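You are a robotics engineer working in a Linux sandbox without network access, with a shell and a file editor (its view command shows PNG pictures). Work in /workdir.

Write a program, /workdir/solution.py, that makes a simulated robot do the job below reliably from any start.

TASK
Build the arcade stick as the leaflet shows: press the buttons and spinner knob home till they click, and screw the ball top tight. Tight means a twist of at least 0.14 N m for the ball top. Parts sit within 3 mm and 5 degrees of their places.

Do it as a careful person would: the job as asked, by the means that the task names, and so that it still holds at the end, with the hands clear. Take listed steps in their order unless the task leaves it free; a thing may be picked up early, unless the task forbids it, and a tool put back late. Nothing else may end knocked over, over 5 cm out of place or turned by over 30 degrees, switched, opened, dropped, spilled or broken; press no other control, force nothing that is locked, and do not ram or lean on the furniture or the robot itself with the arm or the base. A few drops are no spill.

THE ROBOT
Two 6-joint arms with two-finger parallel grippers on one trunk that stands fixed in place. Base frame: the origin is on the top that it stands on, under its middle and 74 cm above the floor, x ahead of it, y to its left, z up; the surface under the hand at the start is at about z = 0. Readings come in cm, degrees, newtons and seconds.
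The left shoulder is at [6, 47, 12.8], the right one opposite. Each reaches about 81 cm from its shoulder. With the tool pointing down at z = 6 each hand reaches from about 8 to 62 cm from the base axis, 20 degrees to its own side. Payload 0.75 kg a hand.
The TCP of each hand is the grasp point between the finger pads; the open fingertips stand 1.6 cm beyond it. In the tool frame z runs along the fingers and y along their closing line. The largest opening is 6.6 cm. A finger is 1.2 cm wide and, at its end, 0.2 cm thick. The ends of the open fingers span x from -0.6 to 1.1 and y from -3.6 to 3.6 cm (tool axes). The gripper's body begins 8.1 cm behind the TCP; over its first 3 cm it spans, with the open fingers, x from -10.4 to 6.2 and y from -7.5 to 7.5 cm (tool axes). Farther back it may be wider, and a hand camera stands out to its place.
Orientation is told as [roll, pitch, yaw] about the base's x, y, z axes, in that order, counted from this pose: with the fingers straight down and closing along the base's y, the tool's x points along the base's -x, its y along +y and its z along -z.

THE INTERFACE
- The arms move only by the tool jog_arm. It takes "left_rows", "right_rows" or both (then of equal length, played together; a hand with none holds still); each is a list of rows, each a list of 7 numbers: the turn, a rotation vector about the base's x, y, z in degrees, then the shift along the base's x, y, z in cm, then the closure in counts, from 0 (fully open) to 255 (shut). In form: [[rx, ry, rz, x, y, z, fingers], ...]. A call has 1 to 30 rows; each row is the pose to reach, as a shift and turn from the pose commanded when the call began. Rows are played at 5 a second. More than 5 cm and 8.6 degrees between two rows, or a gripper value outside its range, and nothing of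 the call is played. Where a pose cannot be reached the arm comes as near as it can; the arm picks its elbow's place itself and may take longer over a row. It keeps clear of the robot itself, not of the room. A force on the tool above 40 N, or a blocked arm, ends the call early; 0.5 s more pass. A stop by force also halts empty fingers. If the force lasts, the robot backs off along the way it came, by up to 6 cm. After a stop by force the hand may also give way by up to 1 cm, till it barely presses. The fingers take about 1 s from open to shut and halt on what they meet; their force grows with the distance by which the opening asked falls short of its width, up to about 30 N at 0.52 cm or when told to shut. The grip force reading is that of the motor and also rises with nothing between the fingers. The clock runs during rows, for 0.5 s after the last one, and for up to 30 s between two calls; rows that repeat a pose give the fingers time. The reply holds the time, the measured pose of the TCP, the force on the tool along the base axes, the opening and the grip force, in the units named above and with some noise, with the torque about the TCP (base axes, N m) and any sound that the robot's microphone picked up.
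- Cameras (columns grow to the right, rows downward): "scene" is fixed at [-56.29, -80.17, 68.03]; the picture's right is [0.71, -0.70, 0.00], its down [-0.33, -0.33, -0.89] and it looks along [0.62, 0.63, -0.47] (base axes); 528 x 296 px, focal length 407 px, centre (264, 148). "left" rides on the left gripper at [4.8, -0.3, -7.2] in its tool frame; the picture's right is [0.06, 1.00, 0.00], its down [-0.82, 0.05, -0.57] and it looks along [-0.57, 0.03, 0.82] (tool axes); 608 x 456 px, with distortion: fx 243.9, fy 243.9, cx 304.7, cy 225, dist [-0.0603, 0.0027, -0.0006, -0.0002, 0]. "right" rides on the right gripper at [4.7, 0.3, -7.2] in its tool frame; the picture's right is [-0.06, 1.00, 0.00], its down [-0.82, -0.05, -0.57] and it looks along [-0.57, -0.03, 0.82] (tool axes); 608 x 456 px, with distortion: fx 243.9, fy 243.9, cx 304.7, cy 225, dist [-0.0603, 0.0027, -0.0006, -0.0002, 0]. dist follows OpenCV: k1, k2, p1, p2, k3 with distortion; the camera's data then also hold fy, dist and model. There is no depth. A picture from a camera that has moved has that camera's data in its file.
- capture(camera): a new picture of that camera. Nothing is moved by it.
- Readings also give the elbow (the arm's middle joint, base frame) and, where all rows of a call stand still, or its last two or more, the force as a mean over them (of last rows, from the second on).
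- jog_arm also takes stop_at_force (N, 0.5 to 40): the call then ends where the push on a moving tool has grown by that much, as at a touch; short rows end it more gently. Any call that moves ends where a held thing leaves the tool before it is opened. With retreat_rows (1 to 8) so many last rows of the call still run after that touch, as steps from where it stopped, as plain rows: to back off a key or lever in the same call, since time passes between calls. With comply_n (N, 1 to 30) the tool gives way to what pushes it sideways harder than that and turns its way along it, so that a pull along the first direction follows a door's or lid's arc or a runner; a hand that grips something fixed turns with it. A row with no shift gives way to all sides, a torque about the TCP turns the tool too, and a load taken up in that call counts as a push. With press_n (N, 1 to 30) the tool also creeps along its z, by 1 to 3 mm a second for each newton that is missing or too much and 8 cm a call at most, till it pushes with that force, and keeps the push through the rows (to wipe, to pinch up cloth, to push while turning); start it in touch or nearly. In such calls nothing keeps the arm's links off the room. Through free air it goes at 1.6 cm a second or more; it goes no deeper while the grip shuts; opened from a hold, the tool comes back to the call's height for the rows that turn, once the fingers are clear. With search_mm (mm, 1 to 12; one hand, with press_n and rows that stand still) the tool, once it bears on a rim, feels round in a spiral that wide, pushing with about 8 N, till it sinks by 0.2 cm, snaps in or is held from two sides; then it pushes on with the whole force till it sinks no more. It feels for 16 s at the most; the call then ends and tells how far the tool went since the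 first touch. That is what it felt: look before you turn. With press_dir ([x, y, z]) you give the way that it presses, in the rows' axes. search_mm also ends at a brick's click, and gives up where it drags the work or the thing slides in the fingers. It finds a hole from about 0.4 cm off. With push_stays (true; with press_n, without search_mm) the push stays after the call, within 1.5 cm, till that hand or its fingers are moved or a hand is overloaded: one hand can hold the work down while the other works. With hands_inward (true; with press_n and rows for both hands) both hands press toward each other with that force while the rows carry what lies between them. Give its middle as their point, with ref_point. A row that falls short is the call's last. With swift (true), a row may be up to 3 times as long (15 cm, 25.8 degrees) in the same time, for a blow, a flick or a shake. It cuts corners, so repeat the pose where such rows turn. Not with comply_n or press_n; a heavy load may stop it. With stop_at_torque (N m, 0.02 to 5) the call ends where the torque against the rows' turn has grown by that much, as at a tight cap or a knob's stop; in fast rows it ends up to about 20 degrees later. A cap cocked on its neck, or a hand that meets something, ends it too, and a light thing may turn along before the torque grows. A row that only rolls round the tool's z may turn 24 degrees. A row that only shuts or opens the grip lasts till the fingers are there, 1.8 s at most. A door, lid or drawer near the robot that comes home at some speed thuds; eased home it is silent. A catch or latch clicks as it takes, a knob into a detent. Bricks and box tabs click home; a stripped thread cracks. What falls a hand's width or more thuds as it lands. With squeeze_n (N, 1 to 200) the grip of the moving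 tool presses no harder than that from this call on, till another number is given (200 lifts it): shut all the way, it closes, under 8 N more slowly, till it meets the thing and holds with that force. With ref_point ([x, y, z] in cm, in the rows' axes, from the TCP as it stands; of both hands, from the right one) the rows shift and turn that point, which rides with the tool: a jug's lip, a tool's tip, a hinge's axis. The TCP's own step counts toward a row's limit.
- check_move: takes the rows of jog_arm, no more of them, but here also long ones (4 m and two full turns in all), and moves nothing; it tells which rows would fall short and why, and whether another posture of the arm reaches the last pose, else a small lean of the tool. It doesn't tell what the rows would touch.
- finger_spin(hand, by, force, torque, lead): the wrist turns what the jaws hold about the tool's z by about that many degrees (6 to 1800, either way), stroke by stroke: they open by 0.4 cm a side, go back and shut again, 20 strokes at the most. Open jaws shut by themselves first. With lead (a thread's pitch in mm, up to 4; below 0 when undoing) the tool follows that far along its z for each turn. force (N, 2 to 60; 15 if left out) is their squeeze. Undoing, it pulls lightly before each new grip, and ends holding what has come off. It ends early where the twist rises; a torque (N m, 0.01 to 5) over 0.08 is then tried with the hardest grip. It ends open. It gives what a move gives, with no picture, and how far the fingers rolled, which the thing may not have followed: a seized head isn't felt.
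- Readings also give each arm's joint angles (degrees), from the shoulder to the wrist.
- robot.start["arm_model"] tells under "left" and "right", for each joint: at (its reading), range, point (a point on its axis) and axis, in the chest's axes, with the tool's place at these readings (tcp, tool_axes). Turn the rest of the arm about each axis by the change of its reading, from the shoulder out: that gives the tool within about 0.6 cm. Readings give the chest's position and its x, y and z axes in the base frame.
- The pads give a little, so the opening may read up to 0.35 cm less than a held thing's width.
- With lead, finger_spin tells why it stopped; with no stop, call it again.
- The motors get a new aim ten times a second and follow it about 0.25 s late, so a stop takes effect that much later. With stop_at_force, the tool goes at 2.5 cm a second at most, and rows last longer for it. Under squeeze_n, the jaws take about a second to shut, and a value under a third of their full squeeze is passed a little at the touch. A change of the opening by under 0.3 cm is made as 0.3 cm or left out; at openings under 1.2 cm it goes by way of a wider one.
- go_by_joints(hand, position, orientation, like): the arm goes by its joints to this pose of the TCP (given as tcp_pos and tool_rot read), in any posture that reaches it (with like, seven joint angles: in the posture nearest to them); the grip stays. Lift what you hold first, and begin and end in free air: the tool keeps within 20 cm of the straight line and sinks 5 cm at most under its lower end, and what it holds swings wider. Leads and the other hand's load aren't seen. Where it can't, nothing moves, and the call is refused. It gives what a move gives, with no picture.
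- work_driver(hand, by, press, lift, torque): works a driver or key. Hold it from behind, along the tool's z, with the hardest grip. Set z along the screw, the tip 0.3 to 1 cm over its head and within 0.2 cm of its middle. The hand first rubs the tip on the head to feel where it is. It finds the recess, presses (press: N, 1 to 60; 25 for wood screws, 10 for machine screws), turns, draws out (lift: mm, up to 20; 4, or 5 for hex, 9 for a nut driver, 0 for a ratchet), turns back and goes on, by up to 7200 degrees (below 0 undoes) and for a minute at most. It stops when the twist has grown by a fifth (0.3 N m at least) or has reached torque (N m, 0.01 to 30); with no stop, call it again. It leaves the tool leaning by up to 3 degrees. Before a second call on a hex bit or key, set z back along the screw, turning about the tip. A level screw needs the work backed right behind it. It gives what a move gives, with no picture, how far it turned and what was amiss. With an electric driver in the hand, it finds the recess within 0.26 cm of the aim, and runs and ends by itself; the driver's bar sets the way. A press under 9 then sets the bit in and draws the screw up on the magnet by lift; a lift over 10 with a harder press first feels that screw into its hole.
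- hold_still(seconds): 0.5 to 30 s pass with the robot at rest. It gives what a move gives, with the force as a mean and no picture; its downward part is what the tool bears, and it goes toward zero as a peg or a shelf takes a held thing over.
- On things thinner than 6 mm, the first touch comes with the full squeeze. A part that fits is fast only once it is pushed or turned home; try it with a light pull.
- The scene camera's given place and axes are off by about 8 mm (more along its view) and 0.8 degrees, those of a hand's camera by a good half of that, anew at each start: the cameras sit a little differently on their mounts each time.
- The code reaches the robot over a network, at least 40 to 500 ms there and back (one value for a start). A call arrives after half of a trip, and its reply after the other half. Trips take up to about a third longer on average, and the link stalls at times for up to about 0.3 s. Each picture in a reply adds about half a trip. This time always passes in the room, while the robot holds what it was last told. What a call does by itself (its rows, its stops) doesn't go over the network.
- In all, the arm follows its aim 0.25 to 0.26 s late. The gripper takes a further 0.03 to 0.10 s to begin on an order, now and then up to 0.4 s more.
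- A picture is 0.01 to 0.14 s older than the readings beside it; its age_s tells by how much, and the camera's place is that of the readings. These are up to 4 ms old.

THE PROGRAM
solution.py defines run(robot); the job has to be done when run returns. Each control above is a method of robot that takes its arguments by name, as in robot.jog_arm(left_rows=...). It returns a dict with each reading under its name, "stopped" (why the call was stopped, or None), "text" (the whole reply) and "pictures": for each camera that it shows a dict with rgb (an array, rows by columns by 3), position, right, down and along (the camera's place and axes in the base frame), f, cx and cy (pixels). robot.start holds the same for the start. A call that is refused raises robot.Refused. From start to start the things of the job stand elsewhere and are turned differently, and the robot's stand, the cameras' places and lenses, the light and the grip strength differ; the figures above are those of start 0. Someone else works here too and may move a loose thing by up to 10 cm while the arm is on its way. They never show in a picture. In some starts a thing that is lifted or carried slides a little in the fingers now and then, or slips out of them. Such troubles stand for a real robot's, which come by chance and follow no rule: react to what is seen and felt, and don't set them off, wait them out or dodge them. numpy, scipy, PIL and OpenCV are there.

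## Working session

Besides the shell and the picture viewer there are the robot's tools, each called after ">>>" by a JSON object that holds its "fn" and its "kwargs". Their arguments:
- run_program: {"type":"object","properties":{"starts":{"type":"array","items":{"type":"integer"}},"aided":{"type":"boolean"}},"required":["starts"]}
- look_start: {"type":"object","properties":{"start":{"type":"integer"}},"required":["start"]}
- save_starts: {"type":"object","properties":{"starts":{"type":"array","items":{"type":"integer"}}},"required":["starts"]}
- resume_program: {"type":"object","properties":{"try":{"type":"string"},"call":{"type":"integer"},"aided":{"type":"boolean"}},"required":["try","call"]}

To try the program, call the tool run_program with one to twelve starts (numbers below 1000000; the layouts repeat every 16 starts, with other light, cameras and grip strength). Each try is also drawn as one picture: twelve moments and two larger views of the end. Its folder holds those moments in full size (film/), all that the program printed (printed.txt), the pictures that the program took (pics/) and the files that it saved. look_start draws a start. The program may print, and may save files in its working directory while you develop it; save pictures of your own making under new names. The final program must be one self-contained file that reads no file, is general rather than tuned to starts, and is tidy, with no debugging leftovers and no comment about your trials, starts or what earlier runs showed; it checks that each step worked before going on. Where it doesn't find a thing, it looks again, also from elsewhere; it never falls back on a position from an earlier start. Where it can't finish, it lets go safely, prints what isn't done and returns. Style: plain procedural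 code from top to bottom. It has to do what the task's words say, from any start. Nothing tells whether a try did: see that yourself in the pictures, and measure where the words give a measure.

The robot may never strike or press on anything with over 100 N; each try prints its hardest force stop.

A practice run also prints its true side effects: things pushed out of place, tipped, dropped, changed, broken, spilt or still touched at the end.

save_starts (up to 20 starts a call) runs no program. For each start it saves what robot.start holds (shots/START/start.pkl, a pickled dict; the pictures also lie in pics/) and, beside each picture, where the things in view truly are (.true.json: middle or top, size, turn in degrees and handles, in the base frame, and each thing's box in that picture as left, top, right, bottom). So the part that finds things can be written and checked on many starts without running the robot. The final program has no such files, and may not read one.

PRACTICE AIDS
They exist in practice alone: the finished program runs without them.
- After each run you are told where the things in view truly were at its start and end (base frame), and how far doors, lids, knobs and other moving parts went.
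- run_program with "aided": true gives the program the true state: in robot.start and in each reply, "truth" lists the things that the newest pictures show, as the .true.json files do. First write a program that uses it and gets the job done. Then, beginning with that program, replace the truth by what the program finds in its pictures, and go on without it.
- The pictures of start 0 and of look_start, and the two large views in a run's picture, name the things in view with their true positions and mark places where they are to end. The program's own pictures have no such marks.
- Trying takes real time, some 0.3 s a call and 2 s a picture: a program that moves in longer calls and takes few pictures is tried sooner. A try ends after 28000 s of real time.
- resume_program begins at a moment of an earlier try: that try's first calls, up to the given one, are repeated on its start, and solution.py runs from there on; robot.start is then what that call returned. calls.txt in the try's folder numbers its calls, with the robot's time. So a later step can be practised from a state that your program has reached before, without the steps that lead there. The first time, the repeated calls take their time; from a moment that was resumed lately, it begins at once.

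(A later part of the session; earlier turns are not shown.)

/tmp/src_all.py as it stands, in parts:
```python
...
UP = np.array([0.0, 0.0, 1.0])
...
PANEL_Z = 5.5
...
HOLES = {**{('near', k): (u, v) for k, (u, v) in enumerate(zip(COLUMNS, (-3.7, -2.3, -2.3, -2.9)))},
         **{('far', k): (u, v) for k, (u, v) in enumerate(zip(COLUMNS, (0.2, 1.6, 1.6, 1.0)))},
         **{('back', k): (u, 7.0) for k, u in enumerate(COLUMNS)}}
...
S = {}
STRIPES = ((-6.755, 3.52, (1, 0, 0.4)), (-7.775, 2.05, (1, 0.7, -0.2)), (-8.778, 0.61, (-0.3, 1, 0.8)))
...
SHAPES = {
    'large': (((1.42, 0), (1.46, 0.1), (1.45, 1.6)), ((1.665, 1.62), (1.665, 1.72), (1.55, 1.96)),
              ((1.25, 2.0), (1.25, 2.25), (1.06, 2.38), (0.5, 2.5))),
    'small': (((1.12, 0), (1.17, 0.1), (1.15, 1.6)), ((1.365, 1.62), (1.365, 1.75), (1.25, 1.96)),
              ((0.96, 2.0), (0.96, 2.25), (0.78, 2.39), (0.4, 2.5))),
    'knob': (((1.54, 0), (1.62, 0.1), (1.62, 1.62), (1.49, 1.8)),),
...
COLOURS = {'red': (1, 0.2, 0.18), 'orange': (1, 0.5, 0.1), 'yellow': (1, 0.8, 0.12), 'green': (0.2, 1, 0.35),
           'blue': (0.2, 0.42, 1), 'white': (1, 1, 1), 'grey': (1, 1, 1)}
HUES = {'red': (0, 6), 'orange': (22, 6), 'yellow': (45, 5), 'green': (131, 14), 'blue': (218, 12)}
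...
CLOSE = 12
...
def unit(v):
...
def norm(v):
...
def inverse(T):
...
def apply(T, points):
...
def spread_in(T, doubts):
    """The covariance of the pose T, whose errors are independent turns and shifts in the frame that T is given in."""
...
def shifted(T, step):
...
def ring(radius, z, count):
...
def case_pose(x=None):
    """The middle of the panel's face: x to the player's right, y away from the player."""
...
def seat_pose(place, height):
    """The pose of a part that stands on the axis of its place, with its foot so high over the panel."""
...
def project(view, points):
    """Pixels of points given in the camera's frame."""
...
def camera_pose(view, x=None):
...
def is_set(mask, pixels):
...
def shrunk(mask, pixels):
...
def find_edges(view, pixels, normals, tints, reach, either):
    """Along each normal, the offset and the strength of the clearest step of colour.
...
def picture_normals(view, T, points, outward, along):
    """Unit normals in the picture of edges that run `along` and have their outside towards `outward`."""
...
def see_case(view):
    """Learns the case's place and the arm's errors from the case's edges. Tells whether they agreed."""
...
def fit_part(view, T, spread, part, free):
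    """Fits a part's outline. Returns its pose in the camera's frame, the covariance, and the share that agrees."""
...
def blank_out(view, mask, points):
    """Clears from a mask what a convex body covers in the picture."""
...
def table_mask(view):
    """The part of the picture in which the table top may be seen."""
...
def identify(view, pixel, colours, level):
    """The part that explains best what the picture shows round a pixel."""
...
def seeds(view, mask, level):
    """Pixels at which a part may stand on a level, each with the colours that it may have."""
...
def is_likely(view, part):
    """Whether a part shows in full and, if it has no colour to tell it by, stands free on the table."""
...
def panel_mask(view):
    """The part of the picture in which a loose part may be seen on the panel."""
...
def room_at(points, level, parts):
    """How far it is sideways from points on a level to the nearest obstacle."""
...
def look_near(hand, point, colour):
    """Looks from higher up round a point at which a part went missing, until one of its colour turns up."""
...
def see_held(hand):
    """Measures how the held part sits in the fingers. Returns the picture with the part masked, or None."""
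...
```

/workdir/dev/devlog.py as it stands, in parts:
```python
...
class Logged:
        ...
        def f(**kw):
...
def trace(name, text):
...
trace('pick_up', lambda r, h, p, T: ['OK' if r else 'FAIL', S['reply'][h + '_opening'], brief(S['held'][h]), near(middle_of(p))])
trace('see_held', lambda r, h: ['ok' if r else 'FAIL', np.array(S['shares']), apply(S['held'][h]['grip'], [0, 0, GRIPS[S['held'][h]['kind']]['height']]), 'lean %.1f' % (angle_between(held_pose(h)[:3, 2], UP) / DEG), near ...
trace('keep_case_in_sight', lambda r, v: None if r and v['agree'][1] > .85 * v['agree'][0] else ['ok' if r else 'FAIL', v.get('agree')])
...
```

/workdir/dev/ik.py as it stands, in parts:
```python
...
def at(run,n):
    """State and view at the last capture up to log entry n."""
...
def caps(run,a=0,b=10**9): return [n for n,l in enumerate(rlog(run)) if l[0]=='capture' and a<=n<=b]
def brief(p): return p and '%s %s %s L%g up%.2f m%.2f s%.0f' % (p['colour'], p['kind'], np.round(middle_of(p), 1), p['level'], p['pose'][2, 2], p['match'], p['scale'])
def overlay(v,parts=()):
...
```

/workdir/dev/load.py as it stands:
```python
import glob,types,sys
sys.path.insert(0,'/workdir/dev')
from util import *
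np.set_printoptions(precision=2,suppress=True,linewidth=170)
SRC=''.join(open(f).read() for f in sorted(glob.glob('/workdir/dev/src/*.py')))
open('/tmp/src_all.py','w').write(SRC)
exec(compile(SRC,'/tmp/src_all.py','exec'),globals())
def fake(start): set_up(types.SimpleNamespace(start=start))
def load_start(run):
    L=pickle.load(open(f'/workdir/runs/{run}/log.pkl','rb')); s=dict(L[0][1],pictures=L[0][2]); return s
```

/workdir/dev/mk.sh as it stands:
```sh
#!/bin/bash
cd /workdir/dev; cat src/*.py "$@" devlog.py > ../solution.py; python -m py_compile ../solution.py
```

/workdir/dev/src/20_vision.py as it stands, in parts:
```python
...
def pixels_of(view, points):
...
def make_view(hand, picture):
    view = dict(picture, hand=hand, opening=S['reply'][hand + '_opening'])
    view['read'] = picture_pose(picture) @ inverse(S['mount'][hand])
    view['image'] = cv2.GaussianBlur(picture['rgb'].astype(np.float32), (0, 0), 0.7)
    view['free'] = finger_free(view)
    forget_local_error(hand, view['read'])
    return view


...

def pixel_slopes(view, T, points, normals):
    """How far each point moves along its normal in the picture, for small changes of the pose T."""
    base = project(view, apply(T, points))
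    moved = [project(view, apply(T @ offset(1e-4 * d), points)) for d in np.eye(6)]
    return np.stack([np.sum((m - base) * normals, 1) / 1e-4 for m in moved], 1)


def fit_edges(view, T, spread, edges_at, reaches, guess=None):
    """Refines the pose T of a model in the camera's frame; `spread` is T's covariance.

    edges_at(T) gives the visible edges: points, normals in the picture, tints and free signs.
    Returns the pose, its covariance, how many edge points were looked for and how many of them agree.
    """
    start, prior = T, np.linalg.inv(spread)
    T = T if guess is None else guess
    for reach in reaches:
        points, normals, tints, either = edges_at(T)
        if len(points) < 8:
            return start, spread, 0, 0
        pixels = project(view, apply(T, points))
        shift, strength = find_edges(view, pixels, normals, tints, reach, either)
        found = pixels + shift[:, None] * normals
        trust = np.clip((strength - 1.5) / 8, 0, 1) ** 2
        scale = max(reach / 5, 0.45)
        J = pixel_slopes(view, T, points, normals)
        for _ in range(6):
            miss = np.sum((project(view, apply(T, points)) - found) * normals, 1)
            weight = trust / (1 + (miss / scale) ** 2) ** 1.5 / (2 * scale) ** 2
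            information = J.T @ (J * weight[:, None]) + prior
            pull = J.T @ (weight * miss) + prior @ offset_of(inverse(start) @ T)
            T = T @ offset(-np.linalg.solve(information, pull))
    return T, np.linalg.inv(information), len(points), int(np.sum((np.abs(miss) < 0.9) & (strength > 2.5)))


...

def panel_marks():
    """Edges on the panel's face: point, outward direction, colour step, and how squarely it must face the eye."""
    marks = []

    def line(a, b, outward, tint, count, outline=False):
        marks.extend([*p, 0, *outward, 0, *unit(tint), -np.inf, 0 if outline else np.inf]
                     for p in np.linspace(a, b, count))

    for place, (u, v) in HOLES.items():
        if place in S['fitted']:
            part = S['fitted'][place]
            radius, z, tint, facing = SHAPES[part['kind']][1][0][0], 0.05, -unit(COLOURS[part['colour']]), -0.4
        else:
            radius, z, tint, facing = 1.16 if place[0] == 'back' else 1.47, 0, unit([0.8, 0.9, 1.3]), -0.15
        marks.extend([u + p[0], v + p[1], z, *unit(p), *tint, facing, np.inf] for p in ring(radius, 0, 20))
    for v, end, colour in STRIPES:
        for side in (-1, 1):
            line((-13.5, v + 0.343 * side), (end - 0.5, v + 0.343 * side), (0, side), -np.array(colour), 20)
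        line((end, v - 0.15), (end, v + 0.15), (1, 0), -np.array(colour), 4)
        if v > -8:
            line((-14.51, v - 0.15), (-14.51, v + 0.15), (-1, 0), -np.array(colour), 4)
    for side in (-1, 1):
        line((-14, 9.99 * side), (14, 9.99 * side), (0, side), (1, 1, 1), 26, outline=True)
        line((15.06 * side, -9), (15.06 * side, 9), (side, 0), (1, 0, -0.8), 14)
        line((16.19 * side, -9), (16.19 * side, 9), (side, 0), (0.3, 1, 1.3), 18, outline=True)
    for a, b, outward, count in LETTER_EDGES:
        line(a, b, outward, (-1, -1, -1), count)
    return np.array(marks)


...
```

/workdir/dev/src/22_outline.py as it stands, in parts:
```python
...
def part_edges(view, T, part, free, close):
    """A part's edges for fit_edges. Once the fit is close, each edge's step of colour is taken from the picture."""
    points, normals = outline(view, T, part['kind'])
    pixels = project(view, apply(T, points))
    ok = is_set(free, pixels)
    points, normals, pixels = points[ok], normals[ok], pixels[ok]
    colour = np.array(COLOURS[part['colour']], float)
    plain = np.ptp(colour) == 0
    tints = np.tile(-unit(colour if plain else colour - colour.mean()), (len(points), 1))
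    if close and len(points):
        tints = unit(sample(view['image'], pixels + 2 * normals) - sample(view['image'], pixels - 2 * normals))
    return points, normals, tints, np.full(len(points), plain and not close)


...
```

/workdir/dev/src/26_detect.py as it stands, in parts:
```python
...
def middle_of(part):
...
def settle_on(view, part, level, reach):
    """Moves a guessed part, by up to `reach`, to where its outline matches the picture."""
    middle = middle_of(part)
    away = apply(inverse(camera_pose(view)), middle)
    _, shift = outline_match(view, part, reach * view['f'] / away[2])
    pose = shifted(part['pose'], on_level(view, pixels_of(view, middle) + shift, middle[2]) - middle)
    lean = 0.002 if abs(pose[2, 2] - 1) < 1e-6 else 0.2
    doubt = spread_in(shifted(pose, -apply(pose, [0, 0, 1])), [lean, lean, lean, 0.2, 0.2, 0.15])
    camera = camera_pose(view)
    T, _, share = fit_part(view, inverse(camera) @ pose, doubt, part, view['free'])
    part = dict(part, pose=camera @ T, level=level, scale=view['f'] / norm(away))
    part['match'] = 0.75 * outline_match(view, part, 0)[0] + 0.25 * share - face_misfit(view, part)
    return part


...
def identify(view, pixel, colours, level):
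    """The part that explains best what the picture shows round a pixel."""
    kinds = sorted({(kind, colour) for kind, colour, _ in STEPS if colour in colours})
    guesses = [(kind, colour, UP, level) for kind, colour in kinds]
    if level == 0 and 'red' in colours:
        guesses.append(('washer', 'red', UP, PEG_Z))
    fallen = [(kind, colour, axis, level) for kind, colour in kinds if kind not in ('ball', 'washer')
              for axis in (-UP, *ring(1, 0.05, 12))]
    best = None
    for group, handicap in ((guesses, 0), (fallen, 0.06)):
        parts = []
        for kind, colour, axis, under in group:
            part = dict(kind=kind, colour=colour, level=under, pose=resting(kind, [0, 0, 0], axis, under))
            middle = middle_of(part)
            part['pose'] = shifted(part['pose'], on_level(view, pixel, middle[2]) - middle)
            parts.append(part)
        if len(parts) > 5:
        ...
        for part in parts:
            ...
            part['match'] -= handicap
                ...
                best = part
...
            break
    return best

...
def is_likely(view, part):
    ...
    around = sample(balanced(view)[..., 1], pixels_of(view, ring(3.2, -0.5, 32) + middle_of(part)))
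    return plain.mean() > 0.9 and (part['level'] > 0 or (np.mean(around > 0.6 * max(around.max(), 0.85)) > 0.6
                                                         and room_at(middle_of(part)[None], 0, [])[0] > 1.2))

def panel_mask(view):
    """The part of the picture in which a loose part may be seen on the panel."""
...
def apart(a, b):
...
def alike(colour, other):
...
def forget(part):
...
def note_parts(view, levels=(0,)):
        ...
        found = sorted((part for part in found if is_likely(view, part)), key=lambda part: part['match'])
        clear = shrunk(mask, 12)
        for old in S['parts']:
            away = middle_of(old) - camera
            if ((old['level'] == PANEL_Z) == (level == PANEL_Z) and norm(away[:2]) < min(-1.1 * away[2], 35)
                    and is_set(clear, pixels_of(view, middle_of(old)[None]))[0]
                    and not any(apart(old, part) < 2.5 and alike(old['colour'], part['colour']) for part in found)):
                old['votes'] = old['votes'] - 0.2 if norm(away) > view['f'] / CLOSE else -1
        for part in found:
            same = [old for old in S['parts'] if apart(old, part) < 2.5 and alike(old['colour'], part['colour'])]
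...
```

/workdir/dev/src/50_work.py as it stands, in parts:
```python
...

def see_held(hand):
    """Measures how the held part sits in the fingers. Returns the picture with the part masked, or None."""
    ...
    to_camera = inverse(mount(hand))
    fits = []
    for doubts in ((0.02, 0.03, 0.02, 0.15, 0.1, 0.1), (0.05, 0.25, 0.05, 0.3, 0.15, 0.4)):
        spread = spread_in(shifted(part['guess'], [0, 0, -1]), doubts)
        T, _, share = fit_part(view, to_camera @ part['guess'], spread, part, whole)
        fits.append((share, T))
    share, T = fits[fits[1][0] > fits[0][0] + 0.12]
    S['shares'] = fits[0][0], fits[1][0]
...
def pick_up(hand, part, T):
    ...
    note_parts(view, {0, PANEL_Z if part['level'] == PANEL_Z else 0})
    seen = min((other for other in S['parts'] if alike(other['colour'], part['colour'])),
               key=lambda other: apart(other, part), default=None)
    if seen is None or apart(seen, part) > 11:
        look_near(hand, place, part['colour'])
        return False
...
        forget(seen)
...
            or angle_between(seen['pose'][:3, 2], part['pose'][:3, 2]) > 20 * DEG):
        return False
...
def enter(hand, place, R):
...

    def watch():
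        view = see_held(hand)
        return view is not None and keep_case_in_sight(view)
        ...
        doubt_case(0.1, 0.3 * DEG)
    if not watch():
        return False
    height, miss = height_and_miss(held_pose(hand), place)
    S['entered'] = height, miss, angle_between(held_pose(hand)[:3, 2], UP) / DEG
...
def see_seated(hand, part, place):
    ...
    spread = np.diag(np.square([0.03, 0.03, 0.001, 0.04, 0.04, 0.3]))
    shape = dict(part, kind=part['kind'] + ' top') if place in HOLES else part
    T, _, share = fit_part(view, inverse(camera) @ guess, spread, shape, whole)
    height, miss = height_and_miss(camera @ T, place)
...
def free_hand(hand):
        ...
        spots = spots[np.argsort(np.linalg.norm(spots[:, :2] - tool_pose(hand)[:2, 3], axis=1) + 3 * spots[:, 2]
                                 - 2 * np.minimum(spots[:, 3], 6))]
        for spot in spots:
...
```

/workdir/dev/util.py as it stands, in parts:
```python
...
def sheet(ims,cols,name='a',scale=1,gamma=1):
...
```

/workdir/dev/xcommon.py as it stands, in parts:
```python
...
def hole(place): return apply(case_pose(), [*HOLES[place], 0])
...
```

```bash
cd /workdir/dev; cat > t20.py <<'E'
from ik import *
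import ik
run=sys.argv[1];ims=[]
G=see_case.__globals__;fe=G['fit_edges'];last={}
def spy(view,T,spread,edges_at,reaches,guess=None):
    r=fe(view,T,spread,edges_at,reaches,guess);last.update(T=r[0],e=edges_at(r[0]),T0=T,reaches=reaches);return r
G['fit_edges']=spy
for n in map(int,sys.argv[2:]):
    v=at(run,n);h=v['hand'];p=S['held'][h]
    if p:
        G['look']=lambda h:v;see_held(h)
    ok=see_case(v);pts,nrm,tints,either=last['e'];px=project(v,apply(last['T'],pts));sh,st=find_edges(v,px,nrm,tints,3,either)
    print(n,ok,v['agree'],last['reaches'],np.abs(px-project(v,apply(last['T0'],pts))).mean())
    im=cv2.resize((255*(v['rgb']/255)**.6).astype(np.uint8),None,fx=1.3,fy=1.3)
    for q,a,b in zip(px,sh,st): cv2.circle(im,tuple(int(c*1.3+.15) for c in q),2,(0,255,0) if abs(a)<.9 and b>2.5 else (255,0,255),-1)
    ims.append(im[:460])
sheet(ims,2)
E
python t20.py 015_start0 428 385 383 349
```

```text
428 False (132, 64) [6, 4, 3] 0.27419434618907745
385 True (148, 134) [6, 4, 3] 0.25437979817300715
383 True (148, 134) [6, 4, 3] 0.25437979817300715
349 True (134, 108) [10, 6, 4, 3] 0.4985797243204436
```

View /workdir/pics/a.png

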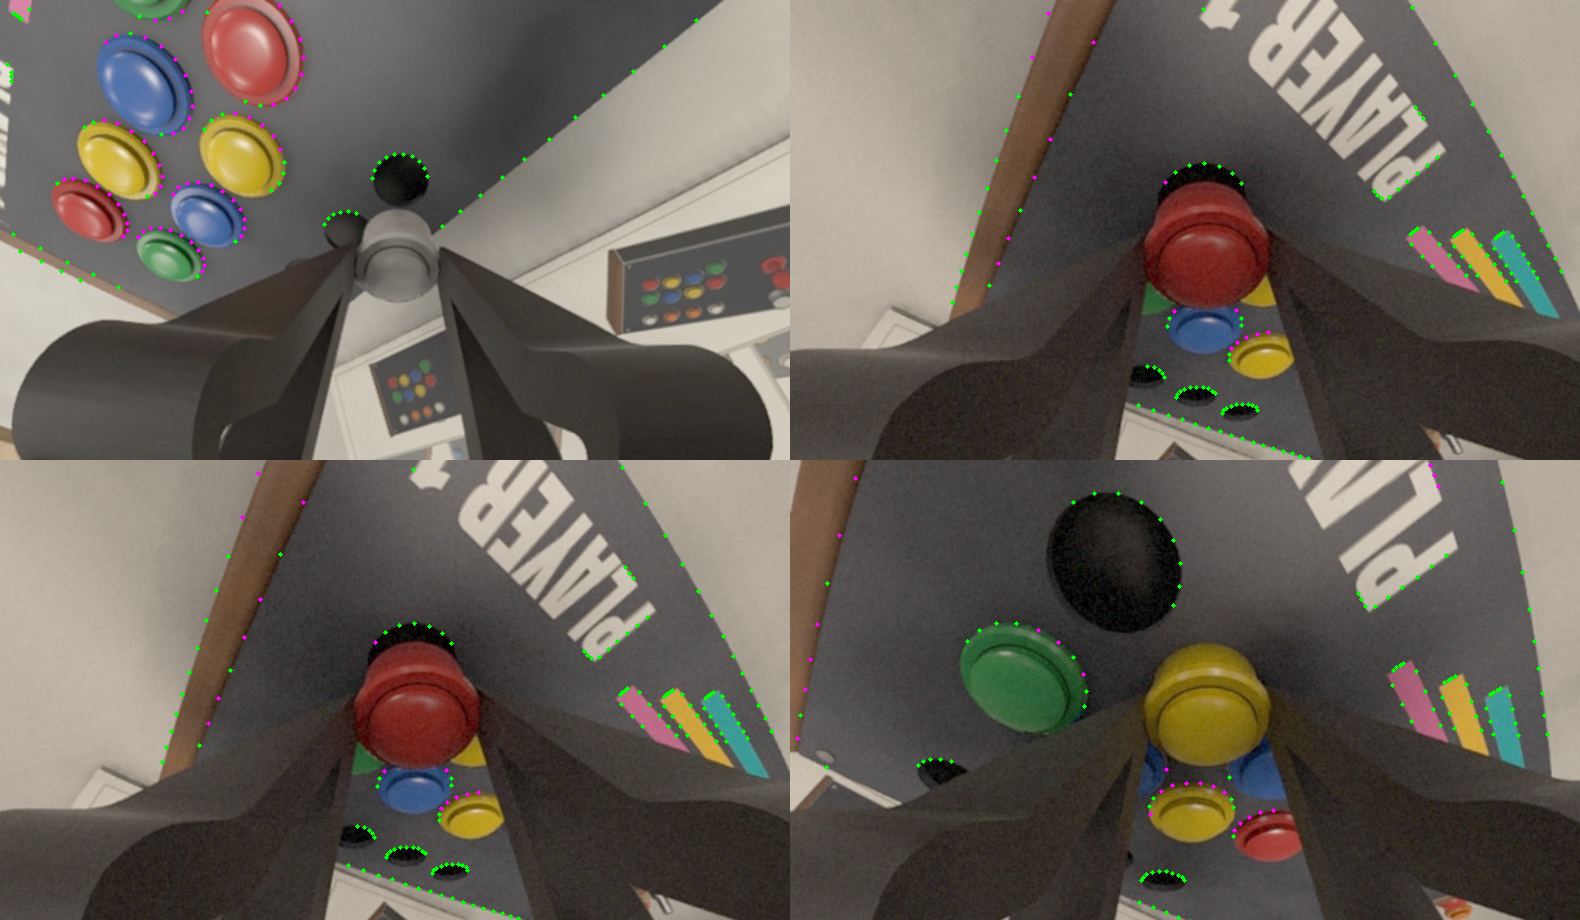

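```bash
cd /workdir/dev; cat > t21.py <<'E'
from ik import *
run='015_start0';G=see_case.__globals__;pm=G['panel_marks'];R=[]
def nomarks():
    m=pm();return m[m[:,2]==0]
for n in caps(run,120,600)[::2]:
    v=at(run,n);h=v['hand']
    if S['held'][h]: G['look']=lambda h:v;see_held(h)
    G['panel_marks']=nomarks;ok=see_case(v)
    if not ok or v['agree'][1]<90: continue
    T=inverse(camera_pose(v))@case_pose();free=shrunk(v['free'],5)
    for pl,p in S['fitted'].items():
        blank_out(v,free,apply(seat_pose(pl,-1.62),np.vstack([ring(r,z,16) for r,z in SHAPES['large'][2]])))
    for pl,p in S['fitted'].items():
        u=ring(1.665,0,20);pts=u+[*HOLES[pl],.05];out=unit(u);px,nr=picture_normals(v,T,pts,out,np.cross(UP,out));eye=inverse(T)[:3,3];f=np.sum((eye-pts)*out,1)/eye[2]
        ok=is_set(free,px)&(apply(T,pts)[:,2]>3);c=np.array(COLOURS[p['colour']],float)
        k=np.sum((project(v,apply(T,pts+.01*out))-px)*nr,1)/.01
        a=find_edges(v,px,nr,np.tile(-unit(c),(20,1)),4,np.zeros(20,bool));b=find_edges(v,px,nr,np.tile(-unit(c-c.mean()),(20,1)),4,np.zeros(20,bool))
        R+=[(f[i],a[0][i]/k[i],b[0][i]/k[i],b[1][i],list(HUES).index(p['colour']),k[i]) for i in range(20) if ok[i] and b[1][i]>3 and k[i]>10]
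R=np.array(R)
for lo in np.arange(-.8,1.6,.2):
    m=(R[:,0]>lo)&(R[:,0]<lo+.2)
    if m.sum()>5: print(round(lo,1),m.sum(),np.percentile(R[m,1],[20,50,80])*10,np.percentile(R[m,2],[20,50,80])*10,[round(np.median(R[m&(R[:,4]==c),2])*10,2) for c in(0,2,3,4)])
E
python t21.py 2>&1 | sed 's/np.float64//g' | grep -v -i warn
```

```text
  return _methods._mean(a, axis=axis, dtype=dtype,
  ret = ret.dtype.type(ret / rcount)
-0.8 45 [1.02 1.27 1.41] [0.93 1.1  1.22] [(1.11), (1.1), (1.12), (1.07)]
-0.6 87 [0.63 0.84 1.06] [0.49 0.7  0.9 ] [(0.87), (0.68), (0.73), (0.66)]
-0.4 143 [-0.37  0.14  0.47] [-0.03  0.26  0.43] [(0.32), (0.34), (0.01), (0.2)]
-0.2 157 [-0.62 -0.12  0.17] [-0.22  0.04  0.19] [(0.02), (0.06), (0.03), (-0.04)]
-0.0 176 [-1.01 -0.43 -0.02] [-0.4  -0.17  0.03] [(-0.23), (-0.14), (-0.05), (-0.2)]
0.2 166 [-1.12 -0.46 -0.12] [-0.49 -0.31 -0.11] [(-0.28), (-0.38), (-0.22), (-0.29)]
0.4 81 [-1.35 -0.83 -0.35] [-0.73 -0.3   0.03] [(-0.39), (-0.25), (-0.37), (-0.26)]
0.6 34 [-1.55 -1.18 -0.7 ] [-0.72 -0.16  0.22] [(-0.64), (-0.09), (nan), (0.28)]
0.8 14 [-2.36 -1.63 -1.43] [-0.44 -0.06  0.57] [(-0.71), (0.02), (nan), (nan)]
```

```bash
cd /workdir/dev; python - <<'E'
s=open('src/20_vision.py').read()
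a=s.index("        if place in S['fitted']:\n");b=s.index("    for v, end, colour in STRIPES")
s=s[:a]+'''        rims = [(1.16 if place[0] == 'back' else 1.47, 0, unit([0.8, 0.9, 1.3]), -0.15, np.inf)]
        if place in S['fitted']:
            part = S['fitted'][place]
            radius, tint = SHAPES[part['kind']][1][0][0], outward_tint(part['colour'])
            rims = [(radius - 0.01, 0.21, tint, -0.7, 0.3), (radius - 0.03, 0.05, tint, 0.3, part['colour'] in HUES)]
        for radius, z, tint, least, most in rims:
            marks.extend([u + p[0], v + p[1], z, *unit(p), *tint, least, most] for p in ring(radius, 0, 20))
'''+s[b:]
s=s.replace('''def pixel_slopes(''','''def outward_tint(colour):
    """The direction in which the picture's colour steps at the edge of a part."""
    rgb = np.array(COLOURS[colour], float)
    return -unit(rgb - rgb.mean() * (colour in HUES))


def pixel_slopes(''')
s=s.replace('''    return T, np.linalg.inv(information), len(points), int(np.sum((np.abs(miss) < 0.9) & (strength > 2.5)))''',
'''    near = np.abs(miss) < np.maximum(0.9, 0.045 * view['f'] / apply(T, points)[:, 2])
    return T, np.linalg.inv(information), len(points), int(np.sum(near & (strength > 2.5)))''')
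open('src/20_vision.py','w').write(s)
s=open('src/22_outline.py').read()
s=s.replace('''    colour = np.array(COLOURS[part['colour']], float)
    plain = np.ptp(colour) == 0
    tints = np.tile(-unit(colour if plain else colour - colour.mean()), (len(points), 1))
''','''    tints = np.tile(outward_tint(part['colour']), (len(points), 1))
''').replace("plain and not close","part['colour'] not in HUES and not close")
open('src/22_outline.py','w').write(s)
E
python t20.py 015_start0 428 385 349 460 491
cat > t22.py <<'E'
from ik import *
run=sys.argv[1];ims=[]
for n in map(int,sys.argv[2:]):
    v=at(run,n);see_case(v);P=[]
    for level in(0,PANEL_Z):
      for px,c in seeds(v,panel_mask(v) if level else table_mask(v),level):
        p=identify(v,px,c,level);P.append(p)
        if p['match']>.42: print(v['n'],brief(p),is_likely(v,p),p.get('crease'))
    ims.append(overlay(v,[p for p in P if p['match']>.42]))
sheet(ims,min(len(ims),3),scale=.8)
E
python t22.py 015_start0 447 479 | cut -c1-120
```

```text
428 True (149, 133) [6, 4, 3] 0.2056810702605236
385 True (148, 143) [6, 4, 3] 0.29616713191150534
349 True (137, 125) [10, 6, 4, 3] 0.5097779526110995
460 True (151, 132) [6, 4, 3] 0.15943928862453488
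491 True (148, 127) [6, 4, 3] 0.5532755894761631
447 white small [44.   4.   1.4] L0 up1.00 m0.87 s17 False 0.41515544
479 orange small [47.  31.2  1.3] L0 up1.00 m0.76 s9 True 0.2890024
479 white small [44.1  9.9  1.3] L0 up-0.97 m0.85 s15 True None
479 white small [44.1  3.9  1.2] L0 up1.00 m0.84 s14 True 0.3436028
```

View /workdir/pics/a.png

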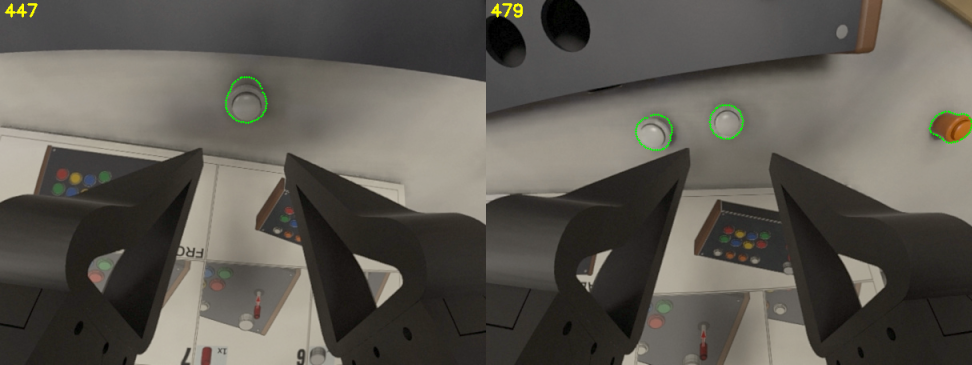

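```bash
cd /workdir/dev; python - <<'E'
s=open('src/26_detect.py').read()
s=s.replace("        if best['match'] > 0.85 or best['scale'] < 9.5:","        if best['match'] > (0.65 if best.get('crease', 0) > 0.12 else 0.85) or best['scale'] < 9.5:")
a=s.index("    return plain.mean() > 0.9 and");b=s.index("def panel_mask")
s=s[:a]+'''    on_table = np.mean(around > 0.6 * max(around.max(), 0.85)) > 0.6 and room_at(middle_of(part)[None], 0, [])[0] > 1.2
    return plain.mean() > 0.9 and (part['level'] > 0 or on_table or (part['match'] > 0.7 and part['scale'] > CLOSE))


'''+s[b:]
a=s.index("        clear = shrunk(mask, 12)");b=s.index("        for part in found:")
s=s[:a]+'''        for old in S['parts']:
            away = middle_of(old) - camera
            if ((old['level'] == PANEL_Z) == (level == PANEL_Z) and norm(away[:2]) < min(-1.1 * away[2], 35)
                    and is_set(mask, pixels_of(view, middle_of(old) + ring(2.2, 0, 12))).all()
                    and not any(apart(old, part) < 2.5 and alike(old['colour'], part['colour']) for part in found)):
                old['votes'] -= 0.2 if norm(away) > view['f'] / CLOSE else 0.6
'''+s[b:]
open('src/26_detect.py','w').write(s)
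s=open('src/50_work.py').read()
s=s.replace('''def see_held(hand):''','''def see_held(hand, sunk=False):''')
s=s.replace('''    fits = []
    for doubts in ((0.02, 0.03, 0.02, 0.15, 0.1, 0.1), (0.05, 0.25, 0.05, 0.3, 0.15, 0.4)):
        spread = spread_in(shifted(part['guess'], [0, 0, -1]), doubts)
        T, _, share = fit_part(view, to_camera @ part['guess'], spread, part, whole)
        fits.append((share, T))
''','''    shape, guess = (as_seated(part), part['grip']) if sunk else (part, part['guess'])
    fits = []
    for doubts in ((0.02, 0.03, 0.02, 0.15, 0.1, 0.1), (0.05, 0.25, 0.05, 0.3, 0.15, 0.4)):
        T, _, share = fit_part(view, to_camera @ guess, spread_in(shifted(guess, [0, 0, -1]), doubts), shape, whole)
        fits.append((share, T))
''')
s=s.replace('''def see_held(''','''def as_seated(part):
    """A button shows only its top once it is in its hole."""
    return dict(part, kind=part['kind'] + ' top') if part['kind'] in ('large', 'small') else part


def see_held(''')
s=s.replace('''    shape = dict(part, kind=part['kind'] + ' top') if place in HOLES else part
    T, _, share = fit_part(view, inverse(camera) @ guess, spread, shape, whole)''','''    T, _, share = fit_part(view, inverse(camera) @ guess, spread, as_seated(part), whole)''')
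s=s.replace('''    def watch():
        view = see_held(hand)''','''    def watch(sunk=False):
        view = see_held(hand, sunk)''').replace("    if not watch():\n        return False\n    height","    if not watch(sunk=True):\n        return False\n    height")
s=s.replace('''    if seen is None or apart(seen, part) > 11:
        look_near(hand, place, part['colour'])
        return False
    if seen['scale'] < CLOSE and apart(seen, part) < 1:
        forget(seen)
    if (seen['kind'] != kind or seen['scale'] < CLOSE or apart(seen, part) > 2
''','''    if seen is None or seen['seen at'] != view['time'] or apart(seen, part) > 11:
        S['parts'] = [other for other in S['parts'] if apart(other, part) > 1 or not alike(other['colour'], part['colour'])]
        look_near(hand, place, part['colour'])
        return False
    if (seen['kind'] != kind or apart(seen, part) > 2
''')
s=s.replace("    seen = min((other for other in S['parts'] if alike(other['colour'], part['colour'])),","    seen = min((other for other in S['parts'] if alike(other['colour'], part['colour']) and other['time'] == view['time']),")
s=s.replace("seen is None or seen['seen at'] != view['time'] or apart","seen is None or apart")
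s=s.replace("- 2 * np.minimum(spots[:, 3], 6))]","- 4 * np.minimum(spots[:, 3], 7))]")
open('src/50_work.py','w').write(s)
s=open('src/26_detect.py').read()
s=s.replace("level=level, scale=view","level=level, time=view['time'], scale=view")
open('src/26_detect.py','w').write(s)
s=open('src/20_vision.py').read()
s=s.replace("opening=S['reply'][hand + '_opening'])","opening=S['reply'][hand + '_opening'], time=S['reply']['time_s'])")
open('src/20_vision.py','w').write(s)
s=open('devlog.py').read()
s=s.replace("trace('see_held', lambda r, h:","trace('see_held', lambda r, h, *a:")
open('devlog.py','w').write(s)
E
./mk.sh
```

```text
(no output)
```

>>> {"fn": "run_program", "kwargs": {"starts": [0,1], "aided": true}}

```text
start 0: the program ran to its end; ended at 1282 s after 703 calls; force stops 0; side effects: none; picture: runs/016_start0/film.png
truly, at the start (base frame, cm): arcade stick case middle [29.8, 2.0, 4.6], turned -90.0 degrees; shaft sleeve middle [27.0, 23.0, 1.3], turned 143.0 degrees; dust washer middle [36.9, 33.2, 2.1], turned -113.0 degrees; large arcade button middle [35.9, -19.2, 1.2], turned -164.0 degrees; large arcade button middle [12.8, -3.4, 1.2], turned 25.0 degrees; large arcade button middle [52.4, -26.3, 1.2], turned 15.0 degrees; large arcade button middle [25.9, -18.9, 1.2], turned 171.0 degrees; large arcade button middle [4.1, -30.6, 1.2], turned -28.0 degrees; large arcade button middle [43.6, 7.7, 1.2], turned 101.0 degrees; large arcade button middle [23.1, -32.0, 1.2], turned 27.0 degrees; large arcade button middle [38.1, -33.2, 1.2], turned 86.0 degrees; small arcade button middle [10.9, 29.5, 1.2], turned -159.0 degrees; small arcade button middle [26.7, 35.3, 1.2], turned -54.0 degrees; small arcade button middle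 [47.1, 31.3, 1.2], turned -7.0 degrees; small arcade button middle [12.0, 11.3, 1.2], turned -17.0 degrees; spinner knob middle [51.2, 43.3, 0.9], turned 29.0 degrees
truly, at the end (base frame, cm): arcade stick case middle [29.8, 2.0, 4.6], turned -90.0 degrees; dust washer middle [36.9, 33.2, 2.1], turned -113.0 degrees; large arcade button middle [30.0, 2.8, 5.2], turned -163.0 degrees; large arcade button middle [26.1, 2.8, 5.2], turned 74.0 degrees; large arcade button middle [27.5, -4.5, 5.2], turned 140.0 degrees; large arcade button middle [27.5, -0.8, 5.2], turned -119.0 degrees; large arcade button middle [31.4, -4.5, 5.2], turned -56.0 degrees; large arcade button middle [31.4, -0.8, 5.2], turned 40.0 degrees; large arcade button middle [30.8, -8.2, 5.2], turned 49.0 degrees; large arcade button middle [26.9, -8.2, 5.2], turned 104.0 degrees; small arcade button middle [36.8, -8.2, 5.2], turned 161.0 degrees; small arcade button middle [36.8, -4.5, 5.2], turned -153.0 degrees; small arcade button middle [36.8, -0.8, 5.2], turned -58.0 degrees; spinner knob middle [44.1, 25.8, 0.9], turned -6.0 degrees; ball top middle [26.3, 28.3, 1.6], turned 87.0 degrees; peg board middle [36.9, 33.2, 1.2], turned -113.0 degrees
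Not done: grey knob at knob
Not done: red sleeve at sleeve
Not done: red washer at washer
Not done: red ball at ball

start 1: the program ran to its end; ended at 1156 s after 527 calls; force stops 0; side effects: none; picture: runs/016_start1/film.png
truly, at the start (base frame, cm): arcade stick case middle [34.8, -8.0, 4.6], turned -90.0 degrees; dust washer middle [44.3, 22.3, 2.1], turned -92.0 degrees; large arcade button middle [37.6, -31.6, 1.2], turned 102.0 degrees; large arcade button middle [31.6, -30.5, 1.2], turned 148.0 degrees; large arcade button middle [29.9, -37.5, 1.2], turned -128.0 degrees; large arcade button middle [26.9, -44.1, 1.2], turned -157.0 degrees; large arcade button middle [12.9, -23.3, 1.2], turned -71.0 degrees; large arcade button middle [44.4, -40.1, 1.2], turned 169.0 degrees; large arcade button middle [58.7, -35.5, 1.2], turned 127.0 degrees; large arcade button middle [33.9, -44.7, 1.2], turned -174.0 degrees; small arcade button middle [18.1, -5.4, 1.2], turned -173.0 degrees; small arcade button middle [48.5, 3.5, 1.2], turned -158.0 degrees; small arcade button middle [28.8, 28.7, 1.2], turned 127.0 degrees; small arcade button middle [15.3, 2.6, 1.2], turned -80.0 degrees; ball top middle [29.6, 16.4, 1.6], turned -4.0 degrees; peg board middle [44.3, 22.3, 1.2], turned -92.0 degrees
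truly, at the end (base frame, cm): arcade stick case middle [34.8, -8.0, 4.6], turned -90.0 degrees; shaft sleeve middle [22.5, 37.8, 1.3], turned -54.0 degrees; dust washer middle [44.3, 22.3, 2.1], turned -92.0 degrees; large arcade button middle [36.4, -10.8, 5.2], turned -67.0 degrees; large arcade button middle [36.4, -14.5, 5.2], turned -98.0 degrees; large arcade button middle [32.5, -14.5, 5.2], turned -150.0 degrees; large arcade button middle [35.8, -18.2, 5.2], turned -57.0 degrees; large arcade button middle [31.9, -18.2, 5.2], turned -131.0 degrees; small arcade button middle [19.8, 2.8, 1.2], turned -174.0 degrees; small arcade button middle [48.5, 3.5, 1.2], turned -158.0 degrees; small arcade button middle [28.8, 28.7, 1.2], turned 127.0 degrees; small arcade button middle [41.8, -7.2, 5.2], turned -110.0 degrees; spinner knob middle [13.4, 29.5, 0.9], turned 21.0 degrees; ball top middle [29.6, 16.4, 1.6], turned -4.0 degrees; peg board middle [44.3, 22.3, 1.2], turned -92.0 degrees
Not done: orange small at ('back', 1)
Not done: orange small at ('back', 2)
Not done: white small at ('back', 3)
Not done: grey knob at knob
Not done: red sleeve at sleeve
Not done: red washer at washer
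Not done: red ball at ball
```

```bash
cd /workdir; ls; ls dev dev/src; wc -l dev/src/*; cat mk.sh; cat dev/sy
```

```text
__pycache__
dev
pics
runs
shots
solution.py
start0
dev:
an1.py
an2.py
an3.py
an4.py
ba.pkl
ba.py
base.py
devlog.py
e1.py
e2.py
e3.py
err.py
err2.py
fing.py
ik.py
lay.py
load.py
mk.sh
prof.py
src
sy
t1.py
t10.py
t11.py
t12.py
t13.py
t14.py
t15.py
t16.py
t17.py
t18.py
t19.py
t2.py
t20.py
t21.py
t22.py
t3.py
t4.py
t5.py
t6.py
t7.py
t8.py
t9.py
util.py
x4.py
x5.py
x6.py
x7.py
x8.py
x9.py
xcommon.py

dev/src:
00_head.py
01_parts.py
10_geometry.py
20_vision.py
22_outline.py
24_room.py
26_detect.py
28_plan.py
30_motion.py
40_look.py
50_work.py
   50 dev/src/00_head.py
   44 dev/src/01_parts.py
  228 dev/src/10_geometry.py
  278 dev/src/20_vision.py
   54 dev/src/22_outline.py
   85 dev/src/24_room.py
  221 dev/src/26_detect.py
  151 dev/src/28_plan.py
  148 dev/src/30_motion.py
   91 dev/src/40_look.py
  265 dev/src/50_work.py
 1615 total
#!/bin/bash
# sy run from to : compact log
grep -v '^    [a-z]' /workdir/runs/$1/say.txt | awk -v a=${2:-0} -v b=${3:-99999} '{n=$1+0; if(n>=a&&n<=b||n==0)print}' | sed 's/  */ /g; s/the [a-z]* tool went since the first touch/went/; s/stopped in row [0-9]* ([a-z]* hand)/stop/; s/jog_arm //; s/ [0-9]*s / /' | tr -d "'" | cut -c1-${4:-150}cat: mk.sh: No such file or directory
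```

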